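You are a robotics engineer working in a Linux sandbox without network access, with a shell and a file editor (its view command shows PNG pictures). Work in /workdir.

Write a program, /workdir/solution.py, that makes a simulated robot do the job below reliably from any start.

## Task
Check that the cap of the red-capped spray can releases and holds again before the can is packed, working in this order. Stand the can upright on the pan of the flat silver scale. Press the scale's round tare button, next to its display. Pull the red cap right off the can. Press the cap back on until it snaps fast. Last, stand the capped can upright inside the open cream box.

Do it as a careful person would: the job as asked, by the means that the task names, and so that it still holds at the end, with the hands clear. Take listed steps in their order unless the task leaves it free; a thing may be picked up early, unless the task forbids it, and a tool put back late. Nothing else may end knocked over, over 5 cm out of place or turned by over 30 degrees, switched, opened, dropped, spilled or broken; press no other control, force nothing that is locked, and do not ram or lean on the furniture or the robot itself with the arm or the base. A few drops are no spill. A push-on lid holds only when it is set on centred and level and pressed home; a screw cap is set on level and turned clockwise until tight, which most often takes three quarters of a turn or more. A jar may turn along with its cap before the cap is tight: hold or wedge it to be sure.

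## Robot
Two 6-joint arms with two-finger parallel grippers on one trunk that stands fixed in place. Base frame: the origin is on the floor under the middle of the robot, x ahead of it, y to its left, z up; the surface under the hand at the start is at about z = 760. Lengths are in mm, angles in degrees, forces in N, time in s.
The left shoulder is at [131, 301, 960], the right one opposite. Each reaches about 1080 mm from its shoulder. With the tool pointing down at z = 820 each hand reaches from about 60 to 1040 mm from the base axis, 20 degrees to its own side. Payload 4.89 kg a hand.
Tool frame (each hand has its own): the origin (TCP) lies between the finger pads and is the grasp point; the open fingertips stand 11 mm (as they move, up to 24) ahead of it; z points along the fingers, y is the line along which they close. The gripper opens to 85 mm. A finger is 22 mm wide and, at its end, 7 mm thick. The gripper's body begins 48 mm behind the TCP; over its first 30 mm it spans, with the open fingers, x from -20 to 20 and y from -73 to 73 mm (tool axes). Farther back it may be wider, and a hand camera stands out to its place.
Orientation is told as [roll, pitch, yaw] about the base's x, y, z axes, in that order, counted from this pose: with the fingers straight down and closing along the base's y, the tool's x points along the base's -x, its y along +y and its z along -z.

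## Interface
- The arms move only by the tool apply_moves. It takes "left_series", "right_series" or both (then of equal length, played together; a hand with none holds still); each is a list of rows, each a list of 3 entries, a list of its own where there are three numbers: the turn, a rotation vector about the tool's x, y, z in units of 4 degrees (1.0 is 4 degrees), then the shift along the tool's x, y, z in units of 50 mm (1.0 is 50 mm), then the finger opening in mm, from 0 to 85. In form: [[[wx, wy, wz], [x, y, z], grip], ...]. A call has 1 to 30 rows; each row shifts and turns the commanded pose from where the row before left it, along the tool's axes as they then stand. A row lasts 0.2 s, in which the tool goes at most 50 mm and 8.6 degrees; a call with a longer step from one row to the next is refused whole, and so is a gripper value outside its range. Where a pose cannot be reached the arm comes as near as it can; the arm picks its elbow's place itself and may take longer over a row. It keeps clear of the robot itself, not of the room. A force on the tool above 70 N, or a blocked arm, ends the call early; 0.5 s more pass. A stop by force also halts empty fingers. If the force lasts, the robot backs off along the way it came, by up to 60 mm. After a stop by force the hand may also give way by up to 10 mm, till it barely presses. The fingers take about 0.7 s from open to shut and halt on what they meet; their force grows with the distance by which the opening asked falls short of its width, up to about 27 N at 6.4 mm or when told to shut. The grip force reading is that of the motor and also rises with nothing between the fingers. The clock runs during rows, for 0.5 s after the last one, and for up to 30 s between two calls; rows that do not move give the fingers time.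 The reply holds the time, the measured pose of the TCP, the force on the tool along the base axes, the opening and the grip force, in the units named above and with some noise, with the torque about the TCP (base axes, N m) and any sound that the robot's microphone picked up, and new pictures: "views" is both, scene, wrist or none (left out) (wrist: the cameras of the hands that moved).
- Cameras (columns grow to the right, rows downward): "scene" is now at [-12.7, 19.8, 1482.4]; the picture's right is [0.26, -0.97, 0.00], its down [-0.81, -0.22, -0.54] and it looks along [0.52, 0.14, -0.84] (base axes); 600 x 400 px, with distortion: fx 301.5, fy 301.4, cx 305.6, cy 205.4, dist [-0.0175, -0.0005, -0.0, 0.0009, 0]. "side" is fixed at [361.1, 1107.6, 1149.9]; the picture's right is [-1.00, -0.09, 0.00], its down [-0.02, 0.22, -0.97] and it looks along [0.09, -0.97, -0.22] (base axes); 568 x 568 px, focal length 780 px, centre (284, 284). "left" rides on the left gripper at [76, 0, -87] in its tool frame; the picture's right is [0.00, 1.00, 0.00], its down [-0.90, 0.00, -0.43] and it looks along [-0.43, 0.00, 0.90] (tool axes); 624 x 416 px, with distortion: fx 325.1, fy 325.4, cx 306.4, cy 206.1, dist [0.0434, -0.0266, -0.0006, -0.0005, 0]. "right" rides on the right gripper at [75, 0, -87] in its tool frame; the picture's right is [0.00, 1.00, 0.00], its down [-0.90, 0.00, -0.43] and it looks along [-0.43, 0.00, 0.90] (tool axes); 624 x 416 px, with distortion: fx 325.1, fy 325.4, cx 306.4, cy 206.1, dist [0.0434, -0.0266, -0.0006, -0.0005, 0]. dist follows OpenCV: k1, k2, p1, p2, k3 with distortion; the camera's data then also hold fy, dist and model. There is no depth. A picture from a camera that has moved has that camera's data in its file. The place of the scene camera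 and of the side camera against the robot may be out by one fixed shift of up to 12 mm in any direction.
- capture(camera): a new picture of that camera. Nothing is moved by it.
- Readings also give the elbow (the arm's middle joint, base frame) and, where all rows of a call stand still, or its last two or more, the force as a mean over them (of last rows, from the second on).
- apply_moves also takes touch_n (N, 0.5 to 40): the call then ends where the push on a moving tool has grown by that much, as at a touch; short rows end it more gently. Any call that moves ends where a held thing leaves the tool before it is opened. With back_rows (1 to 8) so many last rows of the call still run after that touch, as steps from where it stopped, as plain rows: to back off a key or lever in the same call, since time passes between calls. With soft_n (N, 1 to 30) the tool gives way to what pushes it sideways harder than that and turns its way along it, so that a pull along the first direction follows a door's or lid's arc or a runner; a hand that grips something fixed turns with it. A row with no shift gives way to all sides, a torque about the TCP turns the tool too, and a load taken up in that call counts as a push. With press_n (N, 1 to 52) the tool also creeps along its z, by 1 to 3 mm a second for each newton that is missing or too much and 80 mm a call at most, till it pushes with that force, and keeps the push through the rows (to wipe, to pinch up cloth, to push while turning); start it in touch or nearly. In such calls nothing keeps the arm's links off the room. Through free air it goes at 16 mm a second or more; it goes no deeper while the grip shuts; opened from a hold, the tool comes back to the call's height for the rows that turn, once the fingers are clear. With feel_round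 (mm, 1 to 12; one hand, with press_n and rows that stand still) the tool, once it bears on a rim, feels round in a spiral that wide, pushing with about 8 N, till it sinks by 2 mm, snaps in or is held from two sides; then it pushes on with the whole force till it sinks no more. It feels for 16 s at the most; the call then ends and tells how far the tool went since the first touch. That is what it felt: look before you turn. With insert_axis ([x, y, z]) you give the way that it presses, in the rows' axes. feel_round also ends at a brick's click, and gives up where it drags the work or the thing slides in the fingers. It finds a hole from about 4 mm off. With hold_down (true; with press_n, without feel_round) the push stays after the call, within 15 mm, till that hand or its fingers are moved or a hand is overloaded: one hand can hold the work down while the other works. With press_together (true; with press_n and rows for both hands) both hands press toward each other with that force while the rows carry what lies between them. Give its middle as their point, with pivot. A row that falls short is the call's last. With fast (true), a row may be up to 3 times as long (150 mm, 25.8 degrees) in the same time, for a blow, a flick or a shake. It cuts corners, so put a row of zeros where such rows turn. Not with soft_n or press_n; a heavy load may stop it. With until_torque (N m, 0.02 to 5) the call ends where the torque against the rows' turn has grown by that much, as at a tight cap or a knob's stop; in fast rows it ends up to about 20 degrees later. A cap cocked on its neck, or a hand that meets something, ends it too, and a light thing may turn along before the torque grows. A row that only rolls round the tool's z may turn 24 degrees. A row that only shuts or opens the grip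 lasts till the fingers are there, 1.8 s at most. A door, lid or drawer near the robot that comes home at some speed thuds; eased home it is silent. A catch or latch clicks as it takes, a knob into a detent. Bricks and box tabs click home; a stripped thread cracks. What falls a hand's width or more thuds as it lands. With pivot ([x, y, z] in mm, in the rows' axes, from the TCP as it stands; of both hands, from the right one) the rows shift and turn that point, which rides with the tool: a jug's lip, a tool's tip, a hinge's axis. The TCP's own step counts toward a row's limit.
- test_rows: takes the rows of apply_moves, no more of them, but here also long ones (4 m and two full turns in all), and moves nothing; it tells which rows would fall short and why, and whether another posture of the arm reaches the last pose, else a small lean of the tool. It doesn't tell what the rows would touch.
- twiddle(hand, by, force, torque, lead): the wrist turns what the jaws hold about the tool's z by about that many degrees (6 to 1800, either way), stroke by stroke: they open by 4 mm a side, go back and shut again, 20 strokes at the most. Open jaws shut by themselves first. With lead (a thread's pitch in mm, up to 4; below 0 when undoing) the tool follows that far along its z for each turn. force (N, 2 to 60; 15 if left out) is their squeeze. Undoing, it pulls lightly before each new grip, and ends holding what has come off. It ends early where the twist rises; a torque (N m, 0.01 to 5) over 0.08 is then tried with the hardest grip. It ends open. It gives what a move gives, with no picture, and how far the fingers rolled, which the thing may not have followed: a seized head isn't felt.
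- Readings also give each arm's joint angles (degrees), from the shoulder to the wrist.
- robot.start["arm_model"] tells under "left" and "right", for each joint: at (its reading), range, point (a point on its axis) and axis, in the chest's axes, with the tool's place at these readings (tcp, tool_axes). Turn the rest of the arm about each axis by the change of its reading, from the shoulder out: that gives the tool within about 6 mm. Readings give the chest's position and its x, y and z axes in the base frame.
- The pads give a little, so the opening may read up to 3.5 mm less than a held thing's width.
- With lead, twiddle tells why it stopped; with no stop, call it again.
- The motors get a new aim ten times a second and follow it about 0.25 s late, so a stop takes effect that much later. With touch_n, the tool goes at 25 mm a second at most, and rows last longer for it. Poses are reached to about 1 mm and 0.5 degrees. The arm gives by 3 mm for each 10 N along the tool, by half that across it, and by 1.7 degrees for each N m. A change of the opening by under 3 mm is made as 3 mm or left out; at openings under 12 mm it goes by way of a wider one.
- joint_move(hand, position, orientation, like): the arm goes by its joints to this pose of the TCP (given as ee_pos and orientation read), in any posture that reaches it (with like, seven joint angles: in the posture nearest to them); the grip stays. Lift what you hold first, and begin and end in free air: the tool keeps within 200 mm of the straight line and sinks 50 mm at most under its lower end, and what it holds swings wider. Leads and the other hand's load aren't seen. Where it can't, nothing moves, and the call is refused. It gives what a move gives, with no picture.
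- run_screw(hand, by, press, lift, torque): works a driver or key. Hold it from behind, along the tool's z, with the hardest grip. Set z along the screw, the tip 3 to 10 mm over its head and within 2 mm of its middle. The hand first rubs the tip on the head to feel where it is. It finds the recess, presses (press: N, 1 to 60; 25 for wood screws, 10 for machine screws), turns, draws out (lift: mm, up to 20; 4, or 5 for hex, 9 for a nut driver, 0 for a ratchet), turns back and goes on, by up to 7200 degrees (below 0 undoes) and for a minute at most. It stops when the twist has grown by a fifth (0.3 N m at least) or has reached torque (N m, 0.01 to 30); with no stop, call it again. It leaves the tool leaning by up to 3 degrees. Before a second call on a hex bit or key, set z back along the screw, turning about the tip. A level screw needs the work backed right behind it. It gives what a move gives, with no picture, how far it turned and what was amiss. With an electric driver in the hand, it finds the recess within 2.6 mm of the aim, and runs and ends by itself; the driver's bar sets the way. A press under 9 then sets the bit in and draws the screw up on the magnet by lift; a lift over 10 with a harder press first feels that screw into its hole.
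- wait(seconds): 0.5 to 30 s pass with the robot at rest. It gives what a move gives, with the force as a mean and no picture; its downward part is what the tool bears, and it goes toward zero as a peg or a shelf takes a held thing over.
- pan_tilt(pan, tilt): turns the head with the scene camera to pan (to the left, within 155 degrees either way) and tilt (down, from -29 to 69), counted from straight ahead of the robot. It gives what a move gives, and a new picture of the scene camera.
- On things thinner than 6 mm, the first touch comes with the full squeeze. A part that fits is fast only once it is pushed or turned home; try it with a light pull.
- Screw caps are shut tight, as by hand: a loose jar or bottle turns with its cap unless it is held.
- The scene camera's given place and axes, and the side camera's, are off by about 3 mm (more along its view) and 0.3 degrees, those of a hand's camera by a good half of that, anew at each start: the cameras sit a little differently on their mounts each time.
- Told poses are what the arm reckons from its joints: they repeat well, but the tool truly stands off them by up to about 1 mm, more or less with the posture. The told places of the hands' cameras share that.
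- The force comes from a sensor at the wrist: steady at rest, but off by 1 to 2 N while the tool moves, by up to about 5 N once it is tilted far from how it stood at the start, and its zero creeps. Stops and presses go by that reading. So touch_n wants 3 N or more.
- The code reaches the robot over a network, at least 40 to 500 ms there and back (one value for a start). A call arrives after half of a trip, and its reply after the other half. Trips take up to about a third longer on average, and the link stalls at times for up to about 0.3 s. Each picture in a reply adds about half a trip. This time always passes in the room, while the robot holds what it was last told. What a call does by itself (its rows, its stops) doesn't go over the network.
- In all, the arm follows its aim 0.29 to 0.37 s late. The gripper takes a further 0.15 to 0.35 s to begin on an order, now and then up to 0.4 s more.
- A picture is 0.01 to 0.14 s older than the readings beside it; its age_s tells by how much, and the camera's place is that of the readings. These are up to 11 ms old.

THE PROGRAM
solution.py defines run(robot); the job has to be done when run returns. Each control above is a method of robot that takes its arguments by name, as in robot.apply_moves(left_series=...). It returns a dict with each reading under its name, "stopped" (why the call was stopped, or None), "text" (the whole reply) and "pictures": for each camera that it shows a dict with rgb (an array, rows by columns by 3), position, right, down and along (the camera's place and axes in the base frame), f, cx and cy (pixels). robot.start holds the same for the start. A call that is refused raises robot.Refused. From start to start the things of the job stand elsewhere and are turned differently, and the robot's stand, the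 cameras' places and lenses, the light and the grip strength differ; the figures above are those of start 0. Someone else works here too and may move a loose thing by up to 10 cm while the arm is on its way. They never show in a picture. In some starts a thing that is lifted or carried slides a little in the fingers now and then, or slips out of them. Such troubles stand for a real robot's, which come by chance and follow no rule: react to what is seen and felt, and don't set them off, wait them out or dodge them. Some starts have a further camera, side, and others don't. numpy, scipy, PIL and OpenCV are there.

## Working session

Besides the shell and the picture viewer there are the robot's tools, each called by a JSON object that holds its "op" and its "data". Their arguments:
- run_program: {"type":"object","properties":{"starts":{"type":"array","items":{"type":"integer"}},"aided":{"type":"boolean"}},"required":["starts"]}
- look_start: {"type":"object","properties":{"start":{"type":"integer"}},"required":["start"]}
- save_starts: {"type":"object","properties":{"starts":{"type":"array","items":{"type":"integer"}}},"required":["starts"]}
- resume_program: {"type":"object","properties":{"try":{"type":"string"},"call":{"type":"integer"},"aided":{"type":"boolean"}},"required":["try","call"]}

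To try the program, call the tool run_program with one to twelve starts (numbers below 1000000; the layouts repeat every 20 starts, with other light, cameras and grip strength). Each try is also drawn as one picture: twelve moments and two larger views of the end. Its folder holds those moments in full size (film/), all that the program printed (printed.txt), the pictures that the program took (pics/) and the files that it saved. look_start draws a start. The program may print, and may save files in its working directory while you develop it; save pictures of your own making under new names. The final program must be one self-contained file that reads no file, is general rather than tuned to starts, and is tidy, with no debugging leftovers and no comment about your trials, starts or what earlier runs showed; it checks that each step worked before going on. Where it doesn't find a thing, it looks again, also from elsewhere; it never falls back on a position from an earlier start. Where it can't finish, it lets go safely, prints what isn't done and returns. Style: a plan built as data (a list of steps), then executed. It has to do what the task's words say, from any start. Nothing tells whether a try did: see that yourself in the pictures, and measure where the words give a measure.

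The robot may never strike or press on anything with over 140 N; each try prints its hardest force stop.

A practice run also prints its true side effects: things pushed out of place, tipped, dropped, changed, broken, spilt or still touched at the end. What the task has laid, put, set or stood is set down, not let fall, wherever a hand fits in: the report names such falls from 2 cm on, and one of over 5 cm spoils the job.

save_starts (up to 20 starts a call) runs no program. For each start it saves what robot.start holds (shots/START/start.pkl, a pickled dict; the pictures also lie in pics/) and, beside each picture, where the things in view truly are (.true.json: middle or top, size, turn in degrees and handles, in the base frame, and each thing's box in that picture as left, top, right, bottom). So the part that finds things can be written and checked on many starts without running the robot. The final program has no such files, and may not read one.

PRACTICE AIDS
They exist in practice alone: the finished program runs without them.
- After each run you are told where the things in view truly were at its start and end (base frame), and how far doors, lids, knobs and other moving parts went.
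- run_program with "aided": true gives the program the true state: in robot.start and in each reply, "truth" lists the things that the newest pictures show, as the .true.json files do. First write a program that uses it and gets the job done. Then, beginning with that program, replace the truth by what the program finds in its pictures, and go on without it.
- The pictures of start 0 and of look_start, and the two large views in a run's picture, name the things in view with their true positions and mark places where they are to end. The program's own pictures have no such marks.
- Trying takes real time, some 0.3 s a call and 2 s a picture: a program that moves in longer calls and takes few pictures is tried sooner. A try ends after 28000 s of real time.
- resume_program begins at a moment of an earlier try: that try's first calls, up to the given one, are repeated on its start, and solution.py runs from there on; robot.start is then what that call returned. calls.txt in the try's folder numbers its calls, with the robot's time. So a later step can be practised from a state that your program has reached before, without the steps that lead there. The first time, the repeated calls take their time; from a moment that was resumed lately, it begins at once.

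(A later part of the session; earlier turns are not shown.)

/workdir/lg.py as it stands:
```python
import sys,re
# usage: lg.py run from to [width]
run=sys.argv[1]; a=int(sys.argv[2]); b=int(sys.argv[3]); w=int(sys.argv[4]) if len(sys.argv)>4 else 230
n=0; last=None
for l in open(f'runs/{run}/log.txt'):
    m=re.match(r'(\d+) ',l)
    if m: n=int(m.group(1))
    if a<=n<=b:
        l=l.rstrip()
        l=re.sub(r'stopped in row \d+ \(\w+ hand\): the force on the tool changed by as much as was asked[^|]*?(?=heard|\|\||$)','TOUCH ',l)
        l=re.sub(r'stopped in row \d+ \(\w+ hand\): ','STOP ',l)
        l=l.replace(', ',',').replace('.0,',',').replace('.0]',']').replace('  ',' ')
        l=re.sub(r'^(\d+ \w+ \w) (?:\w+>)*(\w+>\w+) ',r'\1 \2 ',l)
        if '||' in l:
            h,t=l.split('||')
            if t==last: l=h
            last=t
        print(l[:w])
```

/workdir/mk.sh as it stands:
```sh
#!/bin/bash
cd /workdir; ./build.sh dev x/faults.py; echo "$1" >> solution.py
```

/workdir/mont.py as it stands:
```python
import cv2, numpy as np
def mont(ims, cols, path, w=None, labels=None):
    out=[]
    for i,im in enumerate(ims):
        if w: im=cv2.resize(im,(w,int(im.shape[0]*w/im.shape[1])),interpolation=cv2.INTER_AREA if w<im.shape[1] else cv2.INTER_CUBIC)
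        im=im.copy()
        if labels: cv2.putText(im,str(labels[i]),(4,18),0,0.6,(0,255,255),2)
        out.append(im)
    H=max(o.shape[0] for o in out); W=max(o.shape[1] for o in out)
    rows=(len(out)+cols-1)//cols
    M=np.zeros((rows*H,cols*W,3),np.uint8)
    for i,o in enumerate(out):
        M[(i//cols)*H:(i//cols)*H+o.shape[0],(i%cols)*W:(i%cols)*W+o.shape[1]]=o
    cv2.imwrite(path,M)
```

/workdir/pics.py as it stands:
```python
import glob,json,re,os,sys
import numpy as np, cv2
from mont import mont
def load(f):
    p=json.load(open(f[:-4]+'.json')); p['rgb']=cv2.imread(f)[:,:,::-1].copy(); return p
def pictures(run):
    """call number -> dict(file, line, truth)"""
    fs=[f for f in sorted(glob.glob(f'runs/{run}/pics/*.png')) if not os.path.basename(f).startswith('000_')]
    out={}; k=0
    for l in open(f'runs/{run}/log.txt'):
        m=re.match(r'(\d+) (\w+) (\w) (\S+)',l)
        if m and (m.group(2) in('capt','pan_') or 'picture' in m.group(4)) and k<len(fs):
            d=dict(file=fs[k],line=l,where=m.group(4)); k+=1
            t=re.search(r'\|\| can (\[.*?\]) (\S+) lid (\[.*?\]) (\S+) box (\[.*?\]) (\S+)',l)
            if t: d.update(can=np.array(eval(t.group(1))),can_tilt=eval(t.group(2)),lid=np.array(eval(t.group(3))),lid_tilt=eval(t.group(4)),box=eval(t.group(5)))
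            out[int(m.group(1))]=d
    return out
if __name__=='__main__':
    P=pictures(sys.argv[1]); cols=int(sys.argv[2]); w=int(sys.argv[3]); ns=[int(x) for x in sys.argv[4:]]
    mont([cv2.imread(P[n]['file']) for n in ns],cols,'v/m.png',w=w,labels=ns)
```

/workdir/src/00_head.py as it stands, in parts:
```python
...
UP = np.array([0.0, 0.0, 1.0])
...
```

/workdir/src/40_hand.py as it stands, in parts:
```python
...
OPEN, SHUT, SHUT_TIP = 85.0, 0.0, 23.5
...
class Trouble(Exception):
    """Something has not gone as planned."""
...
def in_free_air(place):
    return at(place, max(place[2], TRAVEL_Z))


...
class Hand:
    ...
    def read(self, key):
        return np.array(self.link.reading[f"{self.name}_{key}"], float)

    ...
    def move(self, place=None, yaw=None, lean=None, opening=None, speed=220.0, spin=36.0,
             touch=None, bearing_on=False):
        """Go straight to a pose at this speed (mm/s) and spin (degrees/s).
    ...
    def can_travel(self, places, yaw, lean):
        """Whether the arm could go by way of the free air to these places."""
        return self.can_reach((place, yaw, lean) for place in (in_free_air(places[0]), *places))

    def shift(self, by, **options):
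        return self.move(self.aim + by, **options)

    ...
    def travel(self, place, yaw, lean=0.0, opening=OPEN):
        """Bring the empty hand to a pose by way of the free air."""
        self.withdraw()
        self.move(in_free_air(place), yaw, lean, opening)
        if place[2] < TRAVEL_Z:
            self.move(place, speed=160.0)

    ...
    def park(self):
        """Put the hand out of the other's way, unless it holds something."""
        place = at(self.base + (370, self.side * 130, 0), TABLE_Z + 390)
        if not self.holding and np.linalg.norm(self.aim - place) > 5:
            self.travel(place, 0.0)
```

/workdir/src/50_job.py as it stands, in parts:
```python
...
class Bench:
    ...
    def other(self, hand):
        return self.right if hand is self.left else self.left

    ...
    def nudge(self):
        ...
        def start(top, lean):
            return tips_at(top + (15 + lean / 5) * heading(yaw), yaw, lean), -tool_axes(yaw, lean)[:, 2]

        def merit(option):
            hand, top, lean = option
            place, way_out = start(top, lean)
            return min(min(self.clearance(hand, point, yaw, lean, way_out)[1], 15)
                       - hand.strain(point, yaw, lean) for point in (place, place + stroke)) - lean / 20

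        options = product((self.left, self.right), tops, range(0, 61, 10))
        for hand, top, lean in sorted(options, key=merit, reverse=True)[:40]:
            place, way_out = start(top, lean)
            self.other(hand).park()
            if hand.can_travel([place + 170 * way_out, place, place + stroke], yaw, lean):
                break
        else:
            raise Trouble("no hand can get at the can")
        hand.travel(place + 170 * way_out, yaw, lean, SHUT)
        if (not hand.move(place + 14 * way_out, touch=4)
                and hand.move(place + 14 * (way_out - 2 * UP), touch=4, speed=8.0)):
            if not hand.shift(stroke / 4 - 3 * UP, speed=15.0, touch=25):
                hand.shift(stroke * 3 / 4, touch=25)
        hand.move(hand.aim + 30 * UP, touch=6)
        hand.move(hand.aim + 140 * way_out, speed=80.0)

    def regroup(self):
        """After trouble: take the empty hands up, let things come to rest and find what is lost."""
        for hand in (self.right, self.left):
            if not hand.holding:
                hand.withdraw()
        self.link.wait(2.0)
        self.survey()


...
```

```bash
cd /workdir && cp -r src src_v4 && python3 - <<'E'
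import re
p='src/50_job.py'; s=open(p).read()
old=s[s.index("        options = product((self.left, self.right), tops, range(0, 61, 10))"):s.index("    def regroup(self):")]
new='''        options = product((self.left, self.right), tops, range(0, 61, 10))
        for hand, top, lean in sorted(options, key=merit, reverse=True)[:40]:
            place, way_out = start(top, lean)
            before, after = place + 170 * way_out, place + stroke + 170 * way_out
            self.other(hand).park()
            if hand.can_travel([before, place, place + stroke, after, in_free_air(after)], yaw, lean):
                break
        else:
            raise Trouble("no hand can get at the can")
        hand.travel(before, yaw, lean, SHUT)
        if (not hand.move(place + 14 * way_out, touch=4)
                and hand.move(place + 14 * (way_out - 2 * UP), touch=4, speed=8.0)):
            if not hand.shift(stroke / 4 - 3 * UP, speed=15.0, touch=25):
                hand.shift(stroke * 3 / 4, touch=25)
        hand.move(hand.aim + 30 * UP, touch=6)
        hand.move(hand.aim + 140 * way_out, speed=80.0)

'''
s=s.replace(old,new); open(p,'w').write(s)
E
./mk.sh 'FAULTS=("low","cap","box"); SEED=3; LEAN=(42,55)'; cat ev.py; sed -n 185,192p runs/029_start19/calls.txt | cut -c1-300
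```

```text
1667 solution.py
import sys,re,glob,numpy as np
# summary of runs: troubles, can/box moved while no hand held it, slides in the fingers
for d in sorted(sum([glob.glob(f'runs/{a}*') for a in sys.argv[1:]],[])):
    try: L=open(d+'/log.txt').read().splitlines()
    except FileNotFoundError: continue
    out=[]; last=None; rel={}; first=None; boxes=set(); picked=False
    for l in L:
        if l.startswith('!!') and 'Done' not in l: out.append(f'[{n}] '+l[3:])
        m=re.match(r'(\d+) \w+ (\w) (\S+) t\S+ (\[.*?\]) (\[.*?\]) F (\[.*?\]) g (\S+) (\S+)',l)
        if not m: continue
        n=int(m.group(1)); h=m.group(2); g=float(m.group(7)); p=np.array(eval(m.group(4)))
        t=re.search(r'\|\| can (\[.*?\]) (\S+) lid (\[.*?\]) (\S+) box (\[.*?\]) (\S+)',l)
        if not t: continue
        can,lid=np.array(eval(t.group(1))),np.array(eval(t.group(3))); boxes.add(t.group(5))
        if first is None: first=can
        if not picked and np.linalg.norm(can-first)>6: out.append(f'[{n}] can moved {first}->{can}'); first=can
        if 45<g<70:
            picked=True
            r=np.linalg.norm(lid-p)
            if h in rel and abs(r-rel[h][0])>3 and not (h=='l' and 'pull' in m.group(3)) and 'press_cap' not in m.group(3): out.append(f'[{n}] {h} slid {r-rel[h][0]:.0f} in {m.group(3)}')
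            if h in rel and abs(g-rel[h][1])>1.5: out.append(f'[{n}] {h} gap {rel[h][1]}->{g}')
            rel[h]=(r,g)
        else: rel.pop(h,None)
    print(d[5:], 'calls',n, 'OK' if any('Done' in l for l in L if l.startswith('!!')) else 'FAIL', 'boxes',boxes-{'[0]'} if len(boxes-{'[0]'})>1 else '', '; '.join(out)[:600])
185 327.6 s apply_moves
186 334.9 s apply_moves
187 337.1 s apply_moves
188 339.4 s apply_moves
189 342.2 s apply_moves
190 344.6 s apply_moves
191 347.6 s apply_moves
192 348.8 s apply_moves
```

{"op": "run_program", "data": {"starts": [1,4,8,11], "aided": true}}

```text
start 1: the program ran to its end; ended at 563 s after 285 calls; force stops 0; side effects: none; picture: runs/030_start1/film.png
truly, at the start (base frame, mm): penetrating oil can middle [305.0, -101.0, 841.0], turned 124.0 degrees; kitchen scale pan top [518.0, 320.0, 778.0], turned -90.0 degrees; kitchen scale tare button middle [414.0, 265.0, 779.0], slid to -0.0 (shut 0.0, open 2.0); A-marked box top [552.0, -168.0, 763.0], turned 6.0 degrees; A-marked box front latch middle [412.0, -184.0, 911.0], turned to 165.0 degrees (shut 0.0, open 165.0); grey latch tongue middle [403.0, -185.0, 904.0], turned to 0.0 degrees (shut 0.0, open 20.0); A-marked box rear latch middle [692.0, -152.0, 911.0], turned to 165.0 degrees (shut 0.0, open 165.0); grey latch tongue middle [701.0, -151.0, 904.0], turned to 0.0 degrees (shut 0.0, open 20.0); A-marked box middle [552.0, -168.0, 848.0], turned 6.0 degrees; lid middle [305.0, -101.0, 913.0], turned 124.0 degrees; kitchen scale middle [500.0, 320.0, 769.0], turned -90.0 degrees; loading pin middle [840.0, 320.0, 855.0], turned -70.0 degrees
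truly, at the end (base frame, mm): penetrating oil can middle [567.0, -167.0, 844.0], turned -147.0 degrees; kitchen scale pan top [518.0, 320.0, 778.0], turned -90.0 degrees; kitchen scale tare button middle [414.0, 265.0, 779.0], slid to -0.0 (shut 0.0, open 2.0); A-marked box front latch middle [429.0, -171.0, 911.0], turned to 165.0 degrees (shut 0.0, open 165.0); kitchen scale middle [500.0, 320.0, 769.0], turned -90.0 degrees
truly, parts that move: kitchen scale tare button slides from 0 (shut) to 2 (open) mm: -0 at the start, -0 to 1.2 on the way, -0 at the end; A-marked box front latch turns from 0 (shut) to 165 (open) degrees: 165 at the start, 165 to 165 on the way, 165 at the end; grey latch tongue turns from 0 (shut) to 20 (open) degrees: 0 at the start, 0 to 0 on the way, 0 at the end; A-marked box rear latch turns from 0 (shut) to 165 (open) degrees: 165 at the start, 165 to 165 on the way, 165 at the end; grey latch tongue turns from 0 (shut) to 20 (open) degrees: 0 at the start, 0 to 0 on the way, 0 at the end; grey latch tongue turns from 0 (shut) to 20 (open) degrees: 0 at the start, 0 to 0 on the way, 0 at the end; grey strap end turns from 0 (shut) to 33 (open) degrees: -0 at the start, -0 to -0 on the way, -0 at the end; grey latch tongue turns from 0 (shut) to 20 (open) degrees: 0 at the start, 0 to 0 on the way, 0 at the end
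stand the can on the scale's pan: dropped on purpose
press the cap back on: dropped on purpose
stand the can in the box: dropped on purpose
Done: the capped can stands in the box.

start 4: the program ran to its end; ended at 815 s after 386 calls; force stops 0; side effects: lubricant/cap was dropped, not set down; picture: runs/030_start4/film.png
truly, at the start (base frame, mm): penetrating oil can middle [330.0, 68.0, 841.0], turned 92.0 degrees; kitchen scale pan top [568.0, 320.0, 778.0], turned -90.0 degrees; kitchen scale tare button middle [464.0, 265.0, 779.0], slid to -0.0 (shut 0.0, open 2.0); A-marked box top [523.0, -148.0, 763.0], turned -85.0 degrees; A-marked box front latch middle [510.0, -8.0, 911.0], turned to 165.0 degrees (shut 0.0, open 165.0); grey latch tongue middle [509.0, 2.0, 904.0], turned to 0.0 degrees (shut 0.0, open 20.0); lid middle [330.0, 68.0, 913.0], turned 92.0 degrees; kitchen scale middle [550.0, 320.0, 769.0], turned -90.0 degrees; A-marked box middle [523.0, -148.0, 848.0], turned -85.0 degrees; A-marked box rear latch middle [536.0, -288.0, 911.0], turned to 165.0 degrees (shut 0.0, open 165.0); grey latch tongue middle [537.0, -298.0, 904.0], turned to 0.0 degrees (shut 0.0, open 20.0); loading pin middle [890.0, 320.0, 855.0], turned -70.0 degrees
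truly, at the end (base frame, mm): penetrating oil can middle [521.0, -160.0, 844.0], turned 61.0 degrees; kitchen scale pan top [568.0, 320.0, 778.0], turned -90.0 degrees; kitchen scale tare button middle [464.0, 265.0, 779.0], slid to -0.0 (shut 0.0, open 2.0); grey latch tongue middle [532.0, -310.0, 904.0], turned to 0.0 degrees (shut 0.0, open 20.0); A-marked box rear latch middle [531.0, -301.0, 911.0], turned to 165.0 degrees (shut 0.0, open 165.0)
truly, parts that move: kitchen scale tare button slides from 0 (shut) to 2 (open) mm: -0 at the start, -0 to 1.5 on the way, -0 at the end; A-marked box front latch turns from 0 (shut) to 165 (open) degrees: 165 at the start, 165 to 165 on the way, 165 at the end; grey latch tongue turns from 0 (shut) to 20 (open) degrees: 0 at the start, 0 to 0 on the way, 0 at the end; A-marked box rear latch turns from 0 (shut) to 165 (open) degrees: 165 at the start, 165 to 165 on the way, 165 at the end; grey latch tongue turns from 0 (shut) to 20 (open) degrees: 0 at the start, 0 to 0 on the way, 0 at the end; grey latch tongue turns from 0 (shut) to 20 (open) degrees: 0 at the start, 0 to 0 on the way, 0 at the end; grey strap end turns from 0 (shut) to 33 (open) degrees: -0 at the start, -0 to -0 on the way, -0 at the end; A-marked box lid handle slides from 0 (shut) to 22 (open) mm: -0 at the start, -0 to -0 on the way, -0 at the end
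stand the can on the scale's pan: the left hand fell short of its aim
stand the can on the scale's pan: the can is not where it was seen
stand the can on the scale's pan: the can is not where it was seen
stand the can on the scale's pan: the can is not where it was seen
stand the can on the scale's pan: the can is not where it was seen
stand the can on the scale's pan: the can is not where it was seen
stand the can on the scale's pan: the can is not where it was seen
stand the can on the scale's pan: the can is not where it was seen
stand the can on the scale's pan: the can is not where it was seen
press the cap back on: dropped on purpose
stand the can in the box: dropped on purpose
stand the can in the box: the left hand fell short of its aim
stand the can in the box: the left hand fell short of its aim
Done: the capped can stands in the box.

start 8: the program ran to its end; ended at 556 s after 268 calls; force stops 0; side effects: none; picture: runs/030_start8/film.png
truly, at the start (base frame, mm): penetrating oil can middle [296.0, 56.0, 841.0], turned 12.0 degrees; kitchen scale pan top [518.0, 220.0, 778.0], turned -90.0 degrees; kitchen scale tare button middle [414.0, 165.0, 779.0], slid to -0.0 (shut 0.0, open 2.0); A-marked box top [596.0, -349.0, 763.0], turned 99.0 degrees; A-marked box rear latch middle [574.0, -210.0, 911.0], turned to 165.0 degrees (shut 0.0, open 165.0); grey latch tongue middle [572.0, -201.0, 904.0], turned to 0.0 degrees (shut 0.0, open 20.0); kitchen scale middle [500.0, 220.0, 769.0], turned -90.0 degrees; lid middle [296.0, 56.0, 913.0], turned 12.0 degrees; A-marked box middle [596.0, -349.0, 848.0], turned 99.0 degrees; loading pin middle [840.0, 220.0, 855.0], turned -70.0 degrees; A-marked box front latch middle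 [618.0, -488.0, 911.0], turned to 165.0 degrees (shut 0.0, open 165.0); grey latch tongue middle [620.0, -497.0, 904.0], turned to 0.0 degrees (shut 0.0, open 20.0)
truly, at the end (base frame, mm): penetrating oil can middle [594.0, -347.0, 844.0], turned -124.0 degrees; kitchen scale pan top [518.0, 220.0, 778.0], turned -90.0 degrees; kitchen scale tare button middle [414.0, 165.0, 779.0], slid to -0.0 (shut 0.0, open 2.0); A-marked box front latch middle [617.0, -487.0, 911.0], turned to 165.0 degrees (shut 0.0, open 165.0); grey latch tongue middle [619.0, -497.0, 904.0], turned to 0.0 degrees (shut 0.0, open 20.0); lid middle [594.0, -347.0, 916.0], turned -141.0 degrees; A-marked box middle [595.0, -348.0, 848.0], turned 99.0 degrees; A-marked box rear latch middle [572.0, -209.0, 911.0], turned to 165.0 degrees (shut 0.0, open 165.0)
truly, parts that move: kitchen scale tare button slides from 0 (shut) to 2 (open) mm: -0 at the start, -0 to 1.5 on the way, -0 at the end; A-marked box rear latch turns from 0 (shut) to 165 (open) degrees: 165 at the start, 165 to 165 on the way, 165 at the end; grey latch tongue turns from 0 (shut) to 20 (open) degrees: 0 at the start, 0 to 0 on the way, 0 at the end; A-marked box front latch turns from 0 (shut) to 165 (open) degrees: 165 at the start, 165 to 165 on the way, 165 at the end; grey latch tongue turns from 0 (shut) to 20 (open) degrees: 0 at the start, 0 to 0 on the way, 0 at the end; grey latch tongue turns from 0 (shut) to 20 (open) degrees: 0 at the start, 0 to 0 on the way, 0 at the end; grey strap end turns from 0 (shut) to 33 (open) degrees: -0 at the start, -0 to -0 on the way, -0 at the end; A-marked box lid handle slides from 0 (shut) to 22 (open) mm: -0 at the start, -0 to -0 on the way, -0 at the end
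stand the can on the scale's pan: dropped on purpose
press the cap back on: dropped on purpose
stand the can in the box: dropped on purpose
Done: the capped can stands in the box.

start 11: the program ran to its end; ended at 583 s after 312 calls; force stops 0; side effects: none; picture: runs/030_start11/film.png
truly, at the start (base frame, mm): penetrating oil can middle [463.0, -53.0, 841.0], turned -39.0 degrees; kitchen scale pan top [518.0, 320.0, 778.0], turned -90.0 degrees; kitchen scale tare button middle [414.0, 265.0, 779.0], slid to -0.0 (shut 0.0, open 2.0); A-marked box top [502.0, -351.0, 763.0], turned 147.0 degrees; A-marked box front latch middle [620.0, -427.0, 911.0], turned to 165.0 degrees (shut 0.0, open 165.0); grey latch tongue middle [628.0, -433.0, 904.0], turned to 0.0 degrees (shut 0.0, open 20.0); A-marked box rear latch middle [384.0, -275.0, 911.0], turned to 165.0 degrees (shut 0.0, open 165.0); A-marked box middle [502.0, -351.0, 848.0], turned 147.0 degrees; grey latch tongue middle [376.0, -270.0, 904.0], turned to 0.0 degrees (shut 0.0, open 20.0); lid middle [463.0, -53.0, 913.0], turned -39.0 degrees; kitchen scale middle [500.0, 320.0, 769.0], turned -90.0 degrees; collar grip middle [846.0, -412.0, 802.0], turned to -0.0 degrees (shut 0.0, open 40.0); collar grip middle [831.0, -383.0, 775.0], turned to -0.0 degrees (shut 0.0, open 40.0); spring collar middle [826.0, -420.0, 791.0], turned 163.0 degrees; spring collar middle [827.0, -407.0, 771.0], turned -134.0 degrees
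truly, at the end (base frame, mm): penetrating oil can middle [521.0, -363.0, 844.0], turned -60.0 degrees; kitchen scale pan top [518.0, 320.0, 778.0], turned -90.0 degrees; kitchen scale tare button middle [414.0, 265.0, 779.0], slid to -0.0 (shut 0.0, open 2.0); lid middle [521.0, -363.0, 916.0], turned 75.0 degrees; A-marked box front latch middle [635.0, -445.0, 911.0], turned to 165.0 degrees (shut 0.0, open 165.0); grey latch tongue middle [643.0, -451.0, 904.0], turned to 0.0 degrees (shut 0.0, open 20.0); A-marked box rear latch middle [408.0, -279.0, 911.0], turned to 165.0 degrees (shut 0.0, open 165.0); grey latch tongue middle [400.0, -273.0, 904.0], turned to 0.0 degrees (shut 0.0, open 20.0); A-marked box middle [521.0, -362.0, 848.0], turned 144.0 degrees; kitchen scale middle [500.0, 320.0, 769.0], turned -90.0 degrees
truly, parts that move: kitchen scale tare button slides from 0 (shut) to 2 (open) mm: -0 at the start, -0 to 1.3 on the way, -0 at the end; A-marked box front latch turns from 0 (shut) to 165 (open) degrees: 165 at the start, 165 to 165 on the way, 165 at the end; grey latch tongue turns from 0 (shut) to 20 (open) degrees: 0 at the start, 0 to 0 on the way, 0 at the end; A-marked box rear latch turns from 0 (shut) to 165 (open) degrees: 165 at the start, 165 to 165 on the way, 165 at the end; grey latch tongue turns from 0 (shut) to 20 (open) degrees: 0 at the start, 0 to 0 on the way, 0 at the end; collar grip turns from 0 (shut) to 40 (open) degrees: -0 at the start, -0 to -0 on the way, -0 at the end; collar grip turns from 0 (shut) to 40 (open) degrees: -0 at the start, -0 to -0 on the way, -0 at the end; grey strap end turns from 0 (shut) to 33 (open) degrees: -0 at the start, -0 to -0 on the way, -0 at the end
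stand the can on the scale's pan: dropped on purpose
stand the can on the scale's pan: the left hand lost what it held
stand the can on the scale's pan: the can has slid in the fingers
press the cap back on: dropped on purpose
press the cap back on: the left hand lost what it held
stand the can in the box: dropped on purpose
Done: the capped can stands in the box.
```

```bash
cd /workdir && python3 ev.py 030; grep -n '!!' runs/030_start4/log.txt | cut -c1-150; python3 lg.py 030_start4 10 50 | grep -v ' test ' | cut -c1-220
```

```text
030_start1 calls 285 OK boxes {'[552.0, -168.0]', '[570.0, -166.0]'} [20] FAULT low [304.0, -103.0, 968.0] -4 54; [26] stand the can on the scale's pan: dropped on purpose; [120] FAULT cap [534.0, 322.0, 1011.0] 58 10; [125] press the cap back on: dropped on purpose; [193] r gap 59.5->66.0; [241] FAULT box [558.0, -142.0, 1138.0] 7 19; [245] stand the can in the box: dropped on purpose
030_start11 calls 312 OK boxes {'[502.0, -351.0]', '[521.0, -362.0]'} [20] FAULT low [463.0, -53.0, 968.0] -62 55; [25] stand the can on the scale's pan: dropped on purpose; [53] stand the can on the scale's pan: the left hand lost what it held; [96] l slid 26 in stand_on_pan>fetch>lift; [100] stand the can on the scale's pan: the can has slid in the fingers; [166] FAULT cap [531.0, 352.0, 1011.0] 58 12; [171] press the cap back on: dropped on purpose; [199] press the cap back on: the left hand lost what it held; [236] r gap 58.3->65.9; [273] FAULT box [519.0, -357.0, 1137.0] 320 23; [277] stand the can in the box: dropped on purpose
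030_start4 calls 386 OK boxes {'[523.0, -148.0]', '[517.0, -161.0]'} [20] FAULT low [330.0, 66.0, 968.0] 152 51; [25] stand the can on the scale's pan: the left hand fell short of its aim; [39] stand the can on the scale's pan: the can is not where it was seen; [53] stand the can on the scale's pan: the can is not where it was seen; [67] stand the can on the scale's pan: the can is not where it was seen; [81] stand the can on the scale's pan: the can is not where it was seen; [95] stand the can on the scale's pan: the can is not where it was seen; [109] stand the can on the scale's pan: the can is not where it was seen; [123] stand the can on the scale's pan: t
030_start8 calls 268 OK boxes {'[595.0, -348.0]', '[596.0, -349.0]'} [20] FAULT low [296.0, 56.0, 968.0] -164 44; [25] stand the can on the scale's pan: dropped on purpose; [120] FAULT cap [528.0, 228.0, 1011.0] 55 0; [125] press the cap back on: dropped on purpose; [193] r gap 59.5->64.7; [229] FAULT box [633.0, -354.0, 1137.0] 137 24; [233] stand the can in the box: dropped on purpose
31:!! FAULT low [330.0, 66.0, 968.0] 152 51
37:!! stand the can on the scale's pan: the left hand fell short of its aim
56:!! stand the can on the scale's pan: the can is not where it was seen
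75:!! stand the can on the scale's pan: the can is not where it was seen
94:!! stand the can on the scale's pan: the can is not where it was seen
113:!! stand the can on the scale's pan: the can is not where it was seen
132:!! stand the can on the scale's pan: the can is not where it was seen
151:!! stand the can on the scale's pan: the can is not where it was seen
170:!! stand the can on the scale's pan: the can is not where it was seen
189:!! stand the can on the scale's pan: the can is not where it was seen
311:!! FAULT cap [584.0, 281.0, 1011.0] 55 15
317:!! press the cap back on: dropped on purpose
427:!! FAULT box [522.0, -146.0, 1138.0] 247 17
432:!! stand the can in the box: dropped on purpose
457:!! stand the can in the box: the left hand fell short of its aim
459:!! stand the can in the box: the left hand fell short of its aim
508:!! Done: the capped can stands in the box.
12 appl l grasp>travel t20 [329.8,65.6,1029.8] [-0.1,-0.1,-52.7] F [-0.4,0.2,0.5] g 85.1 0.0 
13 appl l grasp>travel t22 [328.9,66.2,985.4] [-0.2,0.1,-52.7] F [0,-0.5,1] g 85.1 0.0 
14 appl l confirm_can>picture t23 [328.9,66.2,985.7] [-0.2,0,-52.7] F [-0.1,-0.6,0.7] g 85.1 0.1 
   = refine_can xy Can[330.2,66.1,913] ax[0,0,1] [[0.94,0.53]]
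15 appl l fetch>grasp t27 [330.4,65.9,909.6] [-0.2,0,-52.7] F [0.1,-0.7,0.2] g 85.1 0.0 
16 appl l confirm_can>picture t28 [330.4,65.9,909.6] [-0.2,0,-52.7] F [0.2,-0.7,0.8] g 85.1 0.1 
   = refine_can xy Can[330.6,66,913] ax[0,0,1] [[0.86,0.58]]
17 appl l take>set_fingers t30 [330.6,66.1,909.8] [-0.2,0,-52.7] F [0.3,0.3,0.7] g 64.7 19.7 || can [330,68,841] 0 lid [329,67,913] 0 box [523,-148] -85.0
18 appl l take>picture t32 [330.6,66.1,909.8] [-0.2,0.1,-52.7] F [0.5,0.2,0.8] g 64.7 20.0 
   = refine_can xy Can[329.4,67.7,915.8] ax[0,0,1] [[0.95,0]]
19 appl l fetch>lift t34 [329.4,65.5,977.6] [0.5,0.2,-52.7] F [-0.5,-0.1,-2.8] g 64.7 19.7 || can [329,67,909] 1 lid [328,66,981] 1 box [523,-148] -85.0
20 appl l check_load>picture t36 [329.4,65.4,977.5] [0.5,0.2,-52.7] F [-0.4,0.1,-2.6] g 64.7 19.3 
   = refine_can xy Can[328.2,66.9,984.6] ax[-0,-0.01,1] [[0.93,0]]
!! FAULT low [330,66,968] 152 51
22 appl l hold_over>hold_at t43 [330.6,64.8,968.9] [0.9,-47.9,162.6] F [0,0,-2.6] g 64.7 19.5 || can [282,78,921] 47 lid [333,64,970] 47 box [523,-148] -85.0
23 appl l hold_over>hold_at t44 [328.9,63.6,967.8] [-1.1,-51.2,154.8] F [0.4,-0.9,-3.5] g 64.7 19.6 || can [282,87,922] 50 lid [331,62,968] 50 box [523,-148] -85.0
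24 appl l hold_at>set_fingers t46 [329,63.6,967.8] [-1.1,-51.2,154.9] F [0.6,-0.2,-0.2] g 71.9 0.1 heard: thud || can [342,58,793] 90 lid [407,26,793] 90 box [523,-148] -85.0
25 appl l hold_at>withdraw t47 [328.9,63.9,988.7] [-1.1,-51.1,154.9] F [0.5,-1.1,0] g 71.9 0.1 
!! stand the can on the scale's pan: the left hand fell short of its aim
26 appl l regroup>withdraw t49 [328.3,63.4,1030.2] [-1.1,-51.2,154.9] F [-0.4,-0.9,0.3] g 71.9 0.0 
27 wait l regroup t52 [328.3,63.4,1030.2] [-1.1,-51.1,154.9] F [-0.3,-0.6,0] g 71.9 0.1 
28 appl l look_at_scale>travel t58 [465.5,320.6,1026.1] [-0.8,0.1,-0.1] F [-0.5,-0.4,0.3] g 85.1 0.1 
29 appl l look_at_scale>picture t61 [465.4,320.5,1026.2] [-0.8,0.1,0] F [-0.6,-0.5,0.3] g 85.1 0.2 
   = find_scale Flat(549.8,319.7,0.1 s1.00)
31 appl l look_at>travel t64 [337.4,147.9,1080.7] [-0.2,0.1,-86.4] F [0.6,0.4,0.5] g 85.1 0.0 
32 appl l look_at>picture t66 [337.6,148.1,1080.7] [-0.1,0.2,-86.3] F [0.4,0.1,0.3] g 85.1 0.1 
33 appl l look_at>travel t67 [218,140.6,1080.2] [0.1,0.2,-86.3] F [0.7,0.2,0.2] g 85.1 0.1 
34 appl l look_at>picture t68 [218.3,140.6,1080] [-0.1,0.2,-86.3] F [1,0,-0.3] g 85.1 0.1 
   = find_can Can[407.4,23.6,789.3] ax[0.9,-0.44,-0.01] [[0.93,0.95],[0.85,0.96]]
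   = refine_can xy Can[406.7,24.9,793] ax[0.9,-0.44,0] [[0.96,0.92],[0.87,0.91]]
37 appl l grasp>travel t75 [323.3,65.4,1030.1] [0.2,-4.7,153.7] F [-0.3,0.4,0.7] g 85.1 0.1 
38 appl l grasp>travel t77 [322.9,65.7,868.4] [0.2,-5,153.8] F [-0.7,-0.4,0.7] g 85.1 0.1 
39 appl l confirm_can>picture t78 [323.2,65.8,868.2] [0.2,-5,153.8] F [-0.5,-0.4,0.8] g 85.1 0.0 
   = refine_can xy Can[405.6,27,793] ax[0.9,-0.44,0] [[0.32,0.83]]
!! stand the can on the scale's pan: the can is not where it was seen
40 appl l regroup>withdraw t80 [323.7,65.6,1030.7] [-0.2,-5.2,153.8] F [-0.4,-0.3,-0.4] g 85.1 0.0 
41 wait l regroup t83 [323.7,65.6,1030.4] [-0.2,-5.3,153.8] F [-0.4,-0.3,-0.3] g 85.1 0.2 
42 appl l look_at_scale>travel t89 [464.6,318.8,1029.7] [-0.2,-0.2,0.1] F [0,-0.1,1] g 85.1 0.1 
43 appl l look_at_scale>picture t91 [464.6,318.7,1029.8] [-0.2,-0.3,0] F [-0.4,0.1,1] g 85.1 0.1 
   = find_scale Flat(549.7,319.7,0.1 s0.99)
45 appl l look_at>travel t94 [358.6,175.2,1080.4] [0.1,0.2,-67.1] F [-0.6,0.8,0.7] g 85.1 0.0 
46 appl l look_at>picture t95 [358.7,175.3,1080.3] [0,0.2,-67.1] F [-0.3,0.4,0.3] g 85.1 0.1 
47 appl l look_at>travel t96 [247.3,127.7,1080.1] [-0.1,0,-67.1] F [-0.5,0.7,0.3] g 85.1 0.1 
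48 appl l look_at>picture t98 [247.8,127.8,1080.1] [-0.3,0,-67.1] F [-0.3,1.1,0.7] g 85.1 0.0 
   = find_can Can[407.9,23.3,789.5] ax[0.9,-0.44,-0.01] [[0.91,0.96],[0.85,0.95]]
   = refine_can xy Can[407.3,24.6,793] ax[0.9,-0.44,0] [[0.95,0.93],[0.87,0.91]]
```

```bash
cd /workdir && python3 pics.py 030_start4 3 520 34 39 53; python3 lg.py 030_start4 130 190 | grep -v ' test ' | cut -c1-220 | head -60; python3 lg.py 030_start4 330 386 | grep -v ' test ' | cut -c1-220
```

```text
130 appl l look_at>picture t276 [358.4,174.4,1079.9] [-0.1,0.2,-67.1] F [-0.1,0.7,1.7] g 85.1 0.1 || can [342,58,793] 90 lid [407,26,793] 90 box [523,-148] -85.0
131 appl l look_at>travel t277 [248,127.8,1079.3] [0.3,-0.2,-67.1] F [-0.2,-0.2,1.5] g 85.1 0.0 
132 appl l look_at>picture t278 [248.4,127.9,1079.3] [0.1,-0.2,-67.1] F [0.2,-0.4,2.1] g 85.1 0.1 
   = find_can Can[408,23.4,789.6] ax[0.9,-0.44,-0.01] [[0.91,0.95],[0.86,0.96]]
   = refine_can xy Can[407.5,24.8,793] ax[0.9,-0.44,0] [[0.95,0.93],[0.87,0.91]]
135 appl l grasp>travel t286 [324.5,65.4,1030.6] [-0.1,-5.1,153.3] F [-0.7,-0.2,1.5] g 85.1 0.0 
136 appl l grasp>travel t288 [324.1,66.3,867.6] [-0.1,-5.1,153.8] F [-0.7,-0.5,1.5] g 85.1 0.1 
137 appl l confirm_can>picture t289 [324.2,66.3,867.9] [-0.2,-5,153.8] F [-0.7,-0.8,1.4] g 85.1 0.0 
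   = refine_can xy Can[405.8,26.8,793] ax[0.9,-0.44,0] [[0.3,0.86]]
!! stand the can on the scale's pan: the can is not where it was seen
138 appl l regroup>withdraw t291 [324.1,66.4,1029.9] [0.1,-5.1,153.8] F [-0.7,-0.1,0.7] g 85.1 0.1 
139 wait l regroup t294 [324.1,66.4,1029.6] [0.1,-5.2,153.8] F [-0.5,0,0.4] g 85.1 0.0 
140 appl l look_at_scale>travel t300 [464.1,319.8,1030] [-0.4,0.1,0.2] F [-0.3,-0.5,1.1] g 85.1 0.1 
141 appl l look_at_scale>picture t302 [464,319.8,1030] [-0.3,0,0.1] F [-0.3,-0.6,0.8] g 85.1 0.0 
   = find_scale Flat(550,319.8,0.2 s0.99)
143 appl l look_at>travel t305 [359,174.2,1079.2] [0.4,0.3,-67.2] F [0,0.5,1] g 85.1 0.2 
144 appl l look_at>picture t306 [359.4,173.8,1079.2] [0.3,0.2,-67.1] F [-0.1,0.1,1] g 85.1 0.1 
145 appl l look_at>travel t307 [248,127.2,1080.1] [-0.1,0,-67.1] F [0.3,0.3,1.2] g 85.1 0.0 
146 appl l look_at>picture t309 [248.5,127.2,1080.1] [-0.3,-0.1,-67.1] F [0.5,0.1,1.1] g 85.1 0.0 
   = find_can Can[407.9,23.4,789] ax[0.9,-0.44,-0.01] [[0.91,0.95],[0.85,0.96]]
   = refine_can xy Can[407.3,24.7,793] ax[0.9,-0.44,0] [[0.95,0.93],[0.88,0.91]]
149 appl l grasp>travel t316 [323.8,66.1,1030.1] [-0.1,-4.8,153.9] F [0.1,0.3,1] g 85.1 0.0 
150 appl l grasp>travel t318 [323.9,65.6,867.8] [-0.1,-4.9,154] F [-0.4,1.1,0.9] g 85.1 0.1 
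151 appl l confirm_can>picture t319 [324,65.6,868.2] [-0.1,-4.8,154] F [-0.9,0.8,0.8] g 85.1 0.1 
   = refine_can xy Can[404.1,27.7,793] ax[0.9,-0.44,0] [[0.41,0.77]]
152 appl l stand_up>grasp t323 [323.6,66.1,792.8] [0.1,-5.2,153.5] F [-0.2,-0.2,1.3] g 85.1 0.0 
153 appl l confirm_can>picture t324 [323.5,66.1,793] [0.2,-5.2,153.5] F [-0.5,0,0.9] g 85.1 0.0 
   = refine_can xy Can[381.3,38.3,793] ax[0.9,-0.44,0] [[0.67,0.21]]
154 appl l take>set_fingers t327 [323.3,66.3,793.1] [0.1,-5.1,153.5] F [-0.4,-0.1,1.5] g 65.7 19.9 || can [341,57,793] 90 lid [406,25,793] 90 box [523,-148] -85.0
155 appl l take>picture t328 [323.3,66.2,793.1] [0.1,-5,153.5] F [-1.8,1.2,1.8] g 65.7 19.6 
   = refine_can xy Can[382.1,36.8,733.9] ax[0.9,-0.45,0] [[0.73,0]]
156 appl l stand_up>lift t330 [324.3,65.5,861.2] [0.1,-5.3,153.5] F [-0.1,0.5,-2.4] g 65.7 19.4 || can [342,56,861] 90 lid [407,25,860] 90 box [523,-148] -85.0
157 appl l check_load>picture t332 [324.4,65.5,861.2] [0.1,-5.3,153.5] F [0,-0.1,-2.9] g 65.7 19.8 || can [342,56,861] 90 lid [407,25,861] 90 box [523,-148] -85.0
   = refine_can xy Can[382.9,36.2,804.4] ax[0.89,-0.45,-0] [[0.74,0]]
159 appl l make_ready>stand_up t334 [324,66,921.8] [-0.1,-4.9,154] F [-0.3,0.6,-2.3] g 65.7 20.1 || can [342,57,922] 90 lid [407,26,922] 90 box [523,-148] -85.0
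160 appl l make_ready>stand_up t341 [321.2,100.8,920.9] [0.1,-5,-52] F [0,0,-1.6] g 65.7 19.4 || can [309,116,921] 90 lid [264,173,920] 90 box [523,-148] -85.0
161 appl l make_ready>stand_up t345 [320.5,119.9,922] [-0.1,-5.3,26] F [-0.1,0,-1.9] g 65.7 19.9 || can [303,111,921] 90 lid [238,79,921] 90 box [523,-148] -85.0
162 appl l make_ready>stand_up t346 [319.6,119.8,920.7] [0.1,-4.8,25.9] F [-0.1,0.2,-2.6] g 65.7 19.6 || can [302,111,921] 90 lid [237,79,921] 90 box [523,-148] -85.0
163 appl l make_ready>stand_up t351 [320,119.6,922.4] [1.5,84.9,27.3] F [0.6,-0.6,-2.3] g 65.7 19.5 || can [319,119,942] 0 lid [319,118,1014] 0 box [523,-148] -85.0
164 appl l stand_up>let_go t358 [319,119.4,831.2] [1.4,84.9,27.2] F [0.4,-0.5,-2.3] g 65.7 19.7 || can [318,119,851] 1 lid [318,118,924] 1 box [523,-148] -85.0
165 appl l stand_up>let_go t360 [318.8,119.7,821.1] [1.7,84.9,27.5] F [0.3,-0.9,-2.2] g 65.7 19.8 TOUCH || can [318,119,841] 0 lid [318,119,913] 0 box [523,-148] -85.0
166 appl l let_go>set_fingers t361 [318.9,118.7,820.9] [1.6,84.9,27.4] F [0.5,-0.7,0.9] g 84.8 0.1 || can [318,120,841] 0 lid [318,120,913] 0 box [523,-148] -85.0
167 appl l let_go>withdraw t363 [386.4,153.3,821.1] [-3.8,85,22] F [-0.3,-0.8,0.4] g 84.8 0.0 
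168 appl l let_go>withdraw t365 [386.5,151.5,1030] [1.7,84.7,27.5] F [0.4,-1.2,0.4] g 84.8 0.1 
170 appl l look_at>travel t369 [327.8,202.2,1079.9] [-0.1,-0.2,-49.2] F [-0.4,0.1,0.8] g 84.8 0.0 
171 appl l look_at>picture t370 [327.8,202.2,1079.9] [0,-0.1,-49.1] F [0.2,0.2,0.7] g 84.8 0.1 
172 appl l look_at>travel t372 [237,123.7,1080.6] [0,0.1,-49.1] F [0.4,0.2,0.9] g 84.8 0.0 
173 appl l look_at>picture t373 [237.2,123.4,1080.6] [-0.1,0.2,-49.2] F [0.3,0.9,0.9] g 84.8 0.0 
   = find_can Can[318.4,118.3,912.9] ax[-0.01,0.01,1] [[0.95,0.7],[0.95,0.78]]
   = refine_can xy Can[319.1,117.5,913] ax[0,0,1] [[0.92,0.69],[0.93,0.75]]
176 appl l grasp>travel t377 [319.2,118.3,1029.5] [-0.2,0.3,-49.2] F [-0.1,0.1,1.9] g 84.8 0.0 
177 appl l grasp>travel t378 [319.6,116.9,985.3] [0.1,-0.6,-49.7] F [-0.4,0.4,1.8] g 84.8 0.0 
178 appl l confirm_can>picture t379 [319.5,117,985.5] [0.1,-0.6,-49.6] F [-0.2,0.5,1.7] g 84.8 0.0 
   = refine_can xy Can[319,117.3,913] ax[0,0,1] [[0.93,0.56]]
179 appl l fetch>grasp t383 [319,117.3,909.9] [0,0.2,-49.1] F [-0.7,0.3,1] g 84.8 0.1 
180 appl l confirm_can>picture t384 [319,117.3,910] [0,0.2,-49.1] F [-1.2,0.7,1.3] g 84.8 0.0 
   = refine_can xy Can[319.1,117.6,913] ax[0,0,1] [[0.91,0.56]]
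181 appl l take>set_fingers t387 [319.2,117.4,910.3] [0.1,0.1,-49.1] F [-0.1,1.4,3.1] g 66.0 20.7 || can [318,119,841] 0 lid [318,119,913] 0 box [523,-148] -85.0
182 appl l take>picture t388 [319.2,117.4,910.3] [0.1,0.1,-49.1] F [0,1.4,3.5] g 66.0 20.0 
   = refine_can xy Can[318.8,117.8,911.8] ax[-0,-0,1] [[0.89,0]]
330 appl r look_at>travel t700 [448.9,-193.9,1196.9] [-0.1,0.1,30] F [-0.4,-0.6,0] g 85.1 0.0 || can [489,-220,850] 29 lid [475,-252,913] 29 box [517,-161] -84.0
331 appl r look_at>picture t701 [448.9,-194.2,1196.6] [-0.1,0,30] F [0.2,-0.5,0.4] g 85.1 0.1 
   = find_box Flat(516,-162.6,95.8 s0.67)
333 appl r look_at>travel t703 [440.9,-126.3,1080.5] [-0.2,0.3,30.4] F [-0.2,-1,0.9] g 85.1 0.0 
334 appl r look_at>picture t704 [440.8,-126.4,1080.5] [-0.1,0.1,30.4] F [-0.4,-1.1,0.5] g 85.1 0.1 
335 appl r look_at>travel t706 [502.5,-230.4,1079.5] [0.1,0.1,30.4] F [-0.1,-1,-0.1] g 85.1 0.1 
336 appl r look_at>picture t707 [502.3,-230,1079.6] [-0.1,0.1,30.4] F [-0.5,-0.8,0.2] g 85.1 0.2 
   = find_can Can[475.1,-254.5,918.8] ax[-0.21,-0.42,0.88] [[0.96,0.4],[0.96,0.81]]
338 appl r look_at>travel t714 [571.5,-177.4,1080.4] [-0.2,0.1,-110.6] F [-0.3,-1.4,0.1] g 85.1 0.0 
339 appl r look_at>picture t715 [571.4,-177.4,1080.5] [-0.2,0.1,-110.5] F [-0.5,-1.3,0.3] g 85.1 0.0 
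340 appl r look_at>travel t716 [459.6,-135.5,1079] [0.4,0.3,-110.6] F [-0.3,-1,0.5] g 85.1 0.1 
341 appl r look_at>picture t718 [459.6,-135.5,1079.2] [0.2,0.3,-110.6] F [-0.4,-1.2,0.3] g 85.1 0.0 
   = find_can Can[475.6,-250.5,919.4] ax[-0.18,-0.42,0.89] [[0.95,0.91],[0.94,0.91]]
342 appl r park>travel t723 [429.9,-549.8,1150.8] [-0.1,-0.1,-0.2] F [-0.2,-1.1,0.3] g 85.1 0.1 
344 appl l nudge>travel t728 [468.2,-273.9,1132.9] [0.1,0.2,-115.2] F [0.3,-0.1,0.5] g 0.0 15.4 
345 appl l make_ready>nudge t735 [464.3,-273.8,977.4] [-0.5,-0.1,-115.1] F [-0.4,-0.7,1.5] g 0.0 15.3 
346 appl l make_ready>nudge t740 [464.4,-273.7,954.3] [0.2,-0.3,-115.1] F [-0.5,0,2.1] g 0.0 15.3 TOUCH 
347 appl l make_ready>nudge t742 [470.4,-261.8,957.8] [0.5,-0.5,-115.1] F [-1.8,-4,12.6] g 0.0 10.3 || can [492,-214,851] 24 lid [480,-241,916] 24 box [517,-161] -84.0
348 appl l make_ready>nudge t744 [492,-218.9,963.5] [0.5,0.2,-115.2] F [-0.5,-0.7,29.5] g 0.0 9.7 || can [503,-193,848] 9 lid [500,-203,919] 9 box [517,-161] -84.0
!! stand the can in the box: the left hand fell short of its aim
349 appl l regroup>withdraw t746 [491.3,-217.8,1011.5] [-0.8,0.2,-115.1] F [-0.5,-0.5,0.2] g 0.0 15.1 || can [514,-182,844] 0 lid [514,-182,916] 0 box [517,-161] -84.0
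!! stand the can in the box: the left hand fell short of its aim
350 appl l regroup>withdraw t747 [491.3,-217.8,1030.6] [-0.2,0,-115.1] F [-0.1,-0.2,0.4] g 0.0 15.4 
351 wait l regroup t749 [491.4,-217.8,1030.5] [-0.2,0,-115.1] F [-0.4,0,0.1] g 0.0 15.2 
352 appl l park>travel t754 [427.3,549.6,1149.5] [-0.1,-0.3,-0.1] F [-1,-0.7,1] g 85.1 0.1 
354 appl r look_at>travel t756 [436.5,-207.4,1196.6] [-0.5,0.1,29.6] F [-0.1,-1.1,0.3] g 85.1 0.2 
355 appl r look_at>picture t757 [436.8,-207.6,1196.7] [-0.3,0,29.6] F [-0.6,-1.5,0.8] g 85.1 0.2 
   = find_box Flat(520.5,-161.8,95.7 s0.88)
357 appl r look_at>travel t763 [580,-196.1,1079.7] [-0.4,0,-125.4] F [-0.7,-0.8,1] g 85.1 0.0 
358 appl r look_at>picture t764 [579.9,-196,1079.9] [-0.4,0,-125.3] F [-0.5,-0.8,0.7] g 85.1 0.1 
359 appl r look_at>travel t766 [480,-127.4,1080] [0.2,0.2,-125.1] F [0.1,-1.2,0.5] g 85.1 0.1 
360 appl r look_at>picture t767 [480.3,-127,1080] [0.1,0.1,-124.9] F [-0.1,-1.1,0.4] g 85.1 0.1 
   = find_can Can[514.8,-180.8,920.6] ax[0.02,0.01,1] [[0.96,0.42],[0.96,0.58]]
   = refine_can xy Can[512.7,-182.5,916] ax[0,0,1] [[0.82,0.42],[0.88,0.57]]
363 appl r grasp>travel t774 [512.7,-183.1,1029.9] [0.1,4.8,27.5] F [-0.5,-0.9,0.3] g 85.1 0.1 
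364 appl r grasp>travel t776 [513.5,-182.2,988.2] [-0.2,5.1,27.8] F [-0.3,-1,0.9] g 85.1 0.1 
365 appl r confirm_can>picture t777 [513.4,-182.2,988.3] [-0.2,5.1,27.8] F [-0.2,-1.1,1] g 85.1 0.1 
   = refine_can xy Can[515.8,-183.6,916] ax[0,0,1] [[0.81,0.18]]
366 appl r fetch>grasp t781 [512.4,-182.3,913.1] [-0.2,5.1,27.8] F [-0.7,-1.2,0.4] g 85.1 0.1 
367 appl r confirm_can>picture t782 [512.4,-182.3,913.1] [-0.2,5.1,27.8] F [-0.3,-0.9,1.2] g 85.1 0.1 
   = refine_can xy Can[515.3,-184.2,916] ax[0,0,1] [[0.78,0.15]]
368 appl r take>set_fingers t784 [512.4,-182.6,913.1] [-0.3,5.1,27.8] F [-0.2,-0.4,1.1] g 65.3 20.1 
369 appl r take>picture t786 [512.4,-182.6,913.1] [-0.3,5.1,27.8] F [-0.3,-0.4,0.6] g 65.3 19.5 
   = refine_can xy Can[513.8,-181.9,917.4] ax[-0,0,1] [[0.8,0]]
370 appl r fetch>lift t788 [512.8,-182.7,977.7] [0.2,4.9,27.8] F [0.2,-1.3,-2.7] g 65.3 19.9 || can [514,-181,909] 1 lid [514,-182,981] 1 box [517,-161] -84.0
371 appl r check_load>picture t790 [512.9,-182.6,977.7] [0.1,4.8,27.8] F [-0.1,-1.2,-2.8] g 65.3 19.4 
   = refine_can xy Can[514.3,-181.9,981.7] ax[-0,-0,1] [[0.79,0]]
372 appl r pack>hold_at t791 [520.4,-162.4,963] [0.4,5.3,27.3] F [-0.6,-1.2,-2.5] g 65.3 19.8 || can [521,-161,894] 1 lid [522,-162,966] 1 box [517,-161] -84.0
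373 appl r set_down>hold_at t793 [520.3,-162,924.9] [-0.3,5,27.8] F [0,-0.7,-2.4] g 65.3 19.2 || can [522,-161,856] 0 lid [522,-161,928] 0 box [517,-161] -84.0
374 appl r set_down>hold_at t796 [520.3,-162.2,913.4] [0.1,4.9,27.8] F [-0.3,-1.3,-2] g 65.3 19.7 TOUCH || can [521,-161,845] 1 lid [522,-161,917] 1 box [517,-161] -84.0
375 appl r check_load>picture t797 [520.3,-162.2,913.4] [0.1,4.8,27.8] F [-0.2,-1.2,-2.1] g 65.3 19.2 || can [522,-161,845] 1 lid [522,-161,917] 1 box [517,-161] -84.0
   = refine_can xy Can[521.7,-161.5,919.4] ax[-0,-0,1] [[0.82,0]]
376 appl r set_down>set_fingers t799 [520.3,-162.2,913.5] [0.1,4.8,27.8] F [-0.3,-1.1,0.6] g 85.1 0.0 || can [521,-160,844] 0 lid [521,-160,916] 0 box [517,-161] -84.0
377 appl r set_down>withdraw t800 [520.2,-162,1029.8] [-0.1,5.2,27.8] F [-0.9,-0.7,0] g 85.1 0.0 
379 appl r look_at>travel t803 [460.1,-238.6,1079.6] [0.1,-0.1,89.4] F [-0.3,-0.9,0.2] g 85.1 0.0 
380 appl r look_at>picture t804 [460.2,-238.5,1079.4] [0.1,0,89.3] F [-0.4,-0.7,0.4] g 85.1 0.1 
381 appl r look_at>travel t806 [580,-240.2,1080.6] [0.3,0,89.3] F [-0.6,-1.3,0.4] g 85.1 0.0 
382 appl r look_at>picture t807 [579.7,-240.3,1080.4] [0.1,0,89.3] F [-0.6,-1,0.1] g 85.1 0.0 
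   = find_can Can[523.5,-162.5,921.6] ax[0.01,-0.03,1] [[0.96,0.72],[0.95,0.69]]
   = refine_can xy Can[522.9,-158.2,916] ax[0,0,1] [[0.86,0.7],[0.79,0.7]]
384 appl r look_at>travel t812 [441.4,-206,1196.9] [-0.2,-0.4,29.2] F [0.2,-0.9,0.2] g 85.1 0.1 
385 appl r look_at>picture t813 [441.3,-206,1197] [-0.1,-0.3,29.3] F [0.1,-1.3,0] g 85.1 0.0 
   = find_box Flat(513.9,-162.4,95.4 s0.65)
386 appl r park>travel t815 [428.9,-550.7,1149.8] [0.5,0,0.1] F [-0.3,-0.9,0.3] g 85.1 0.0 
!! Done: the capped can stands in the box.
```

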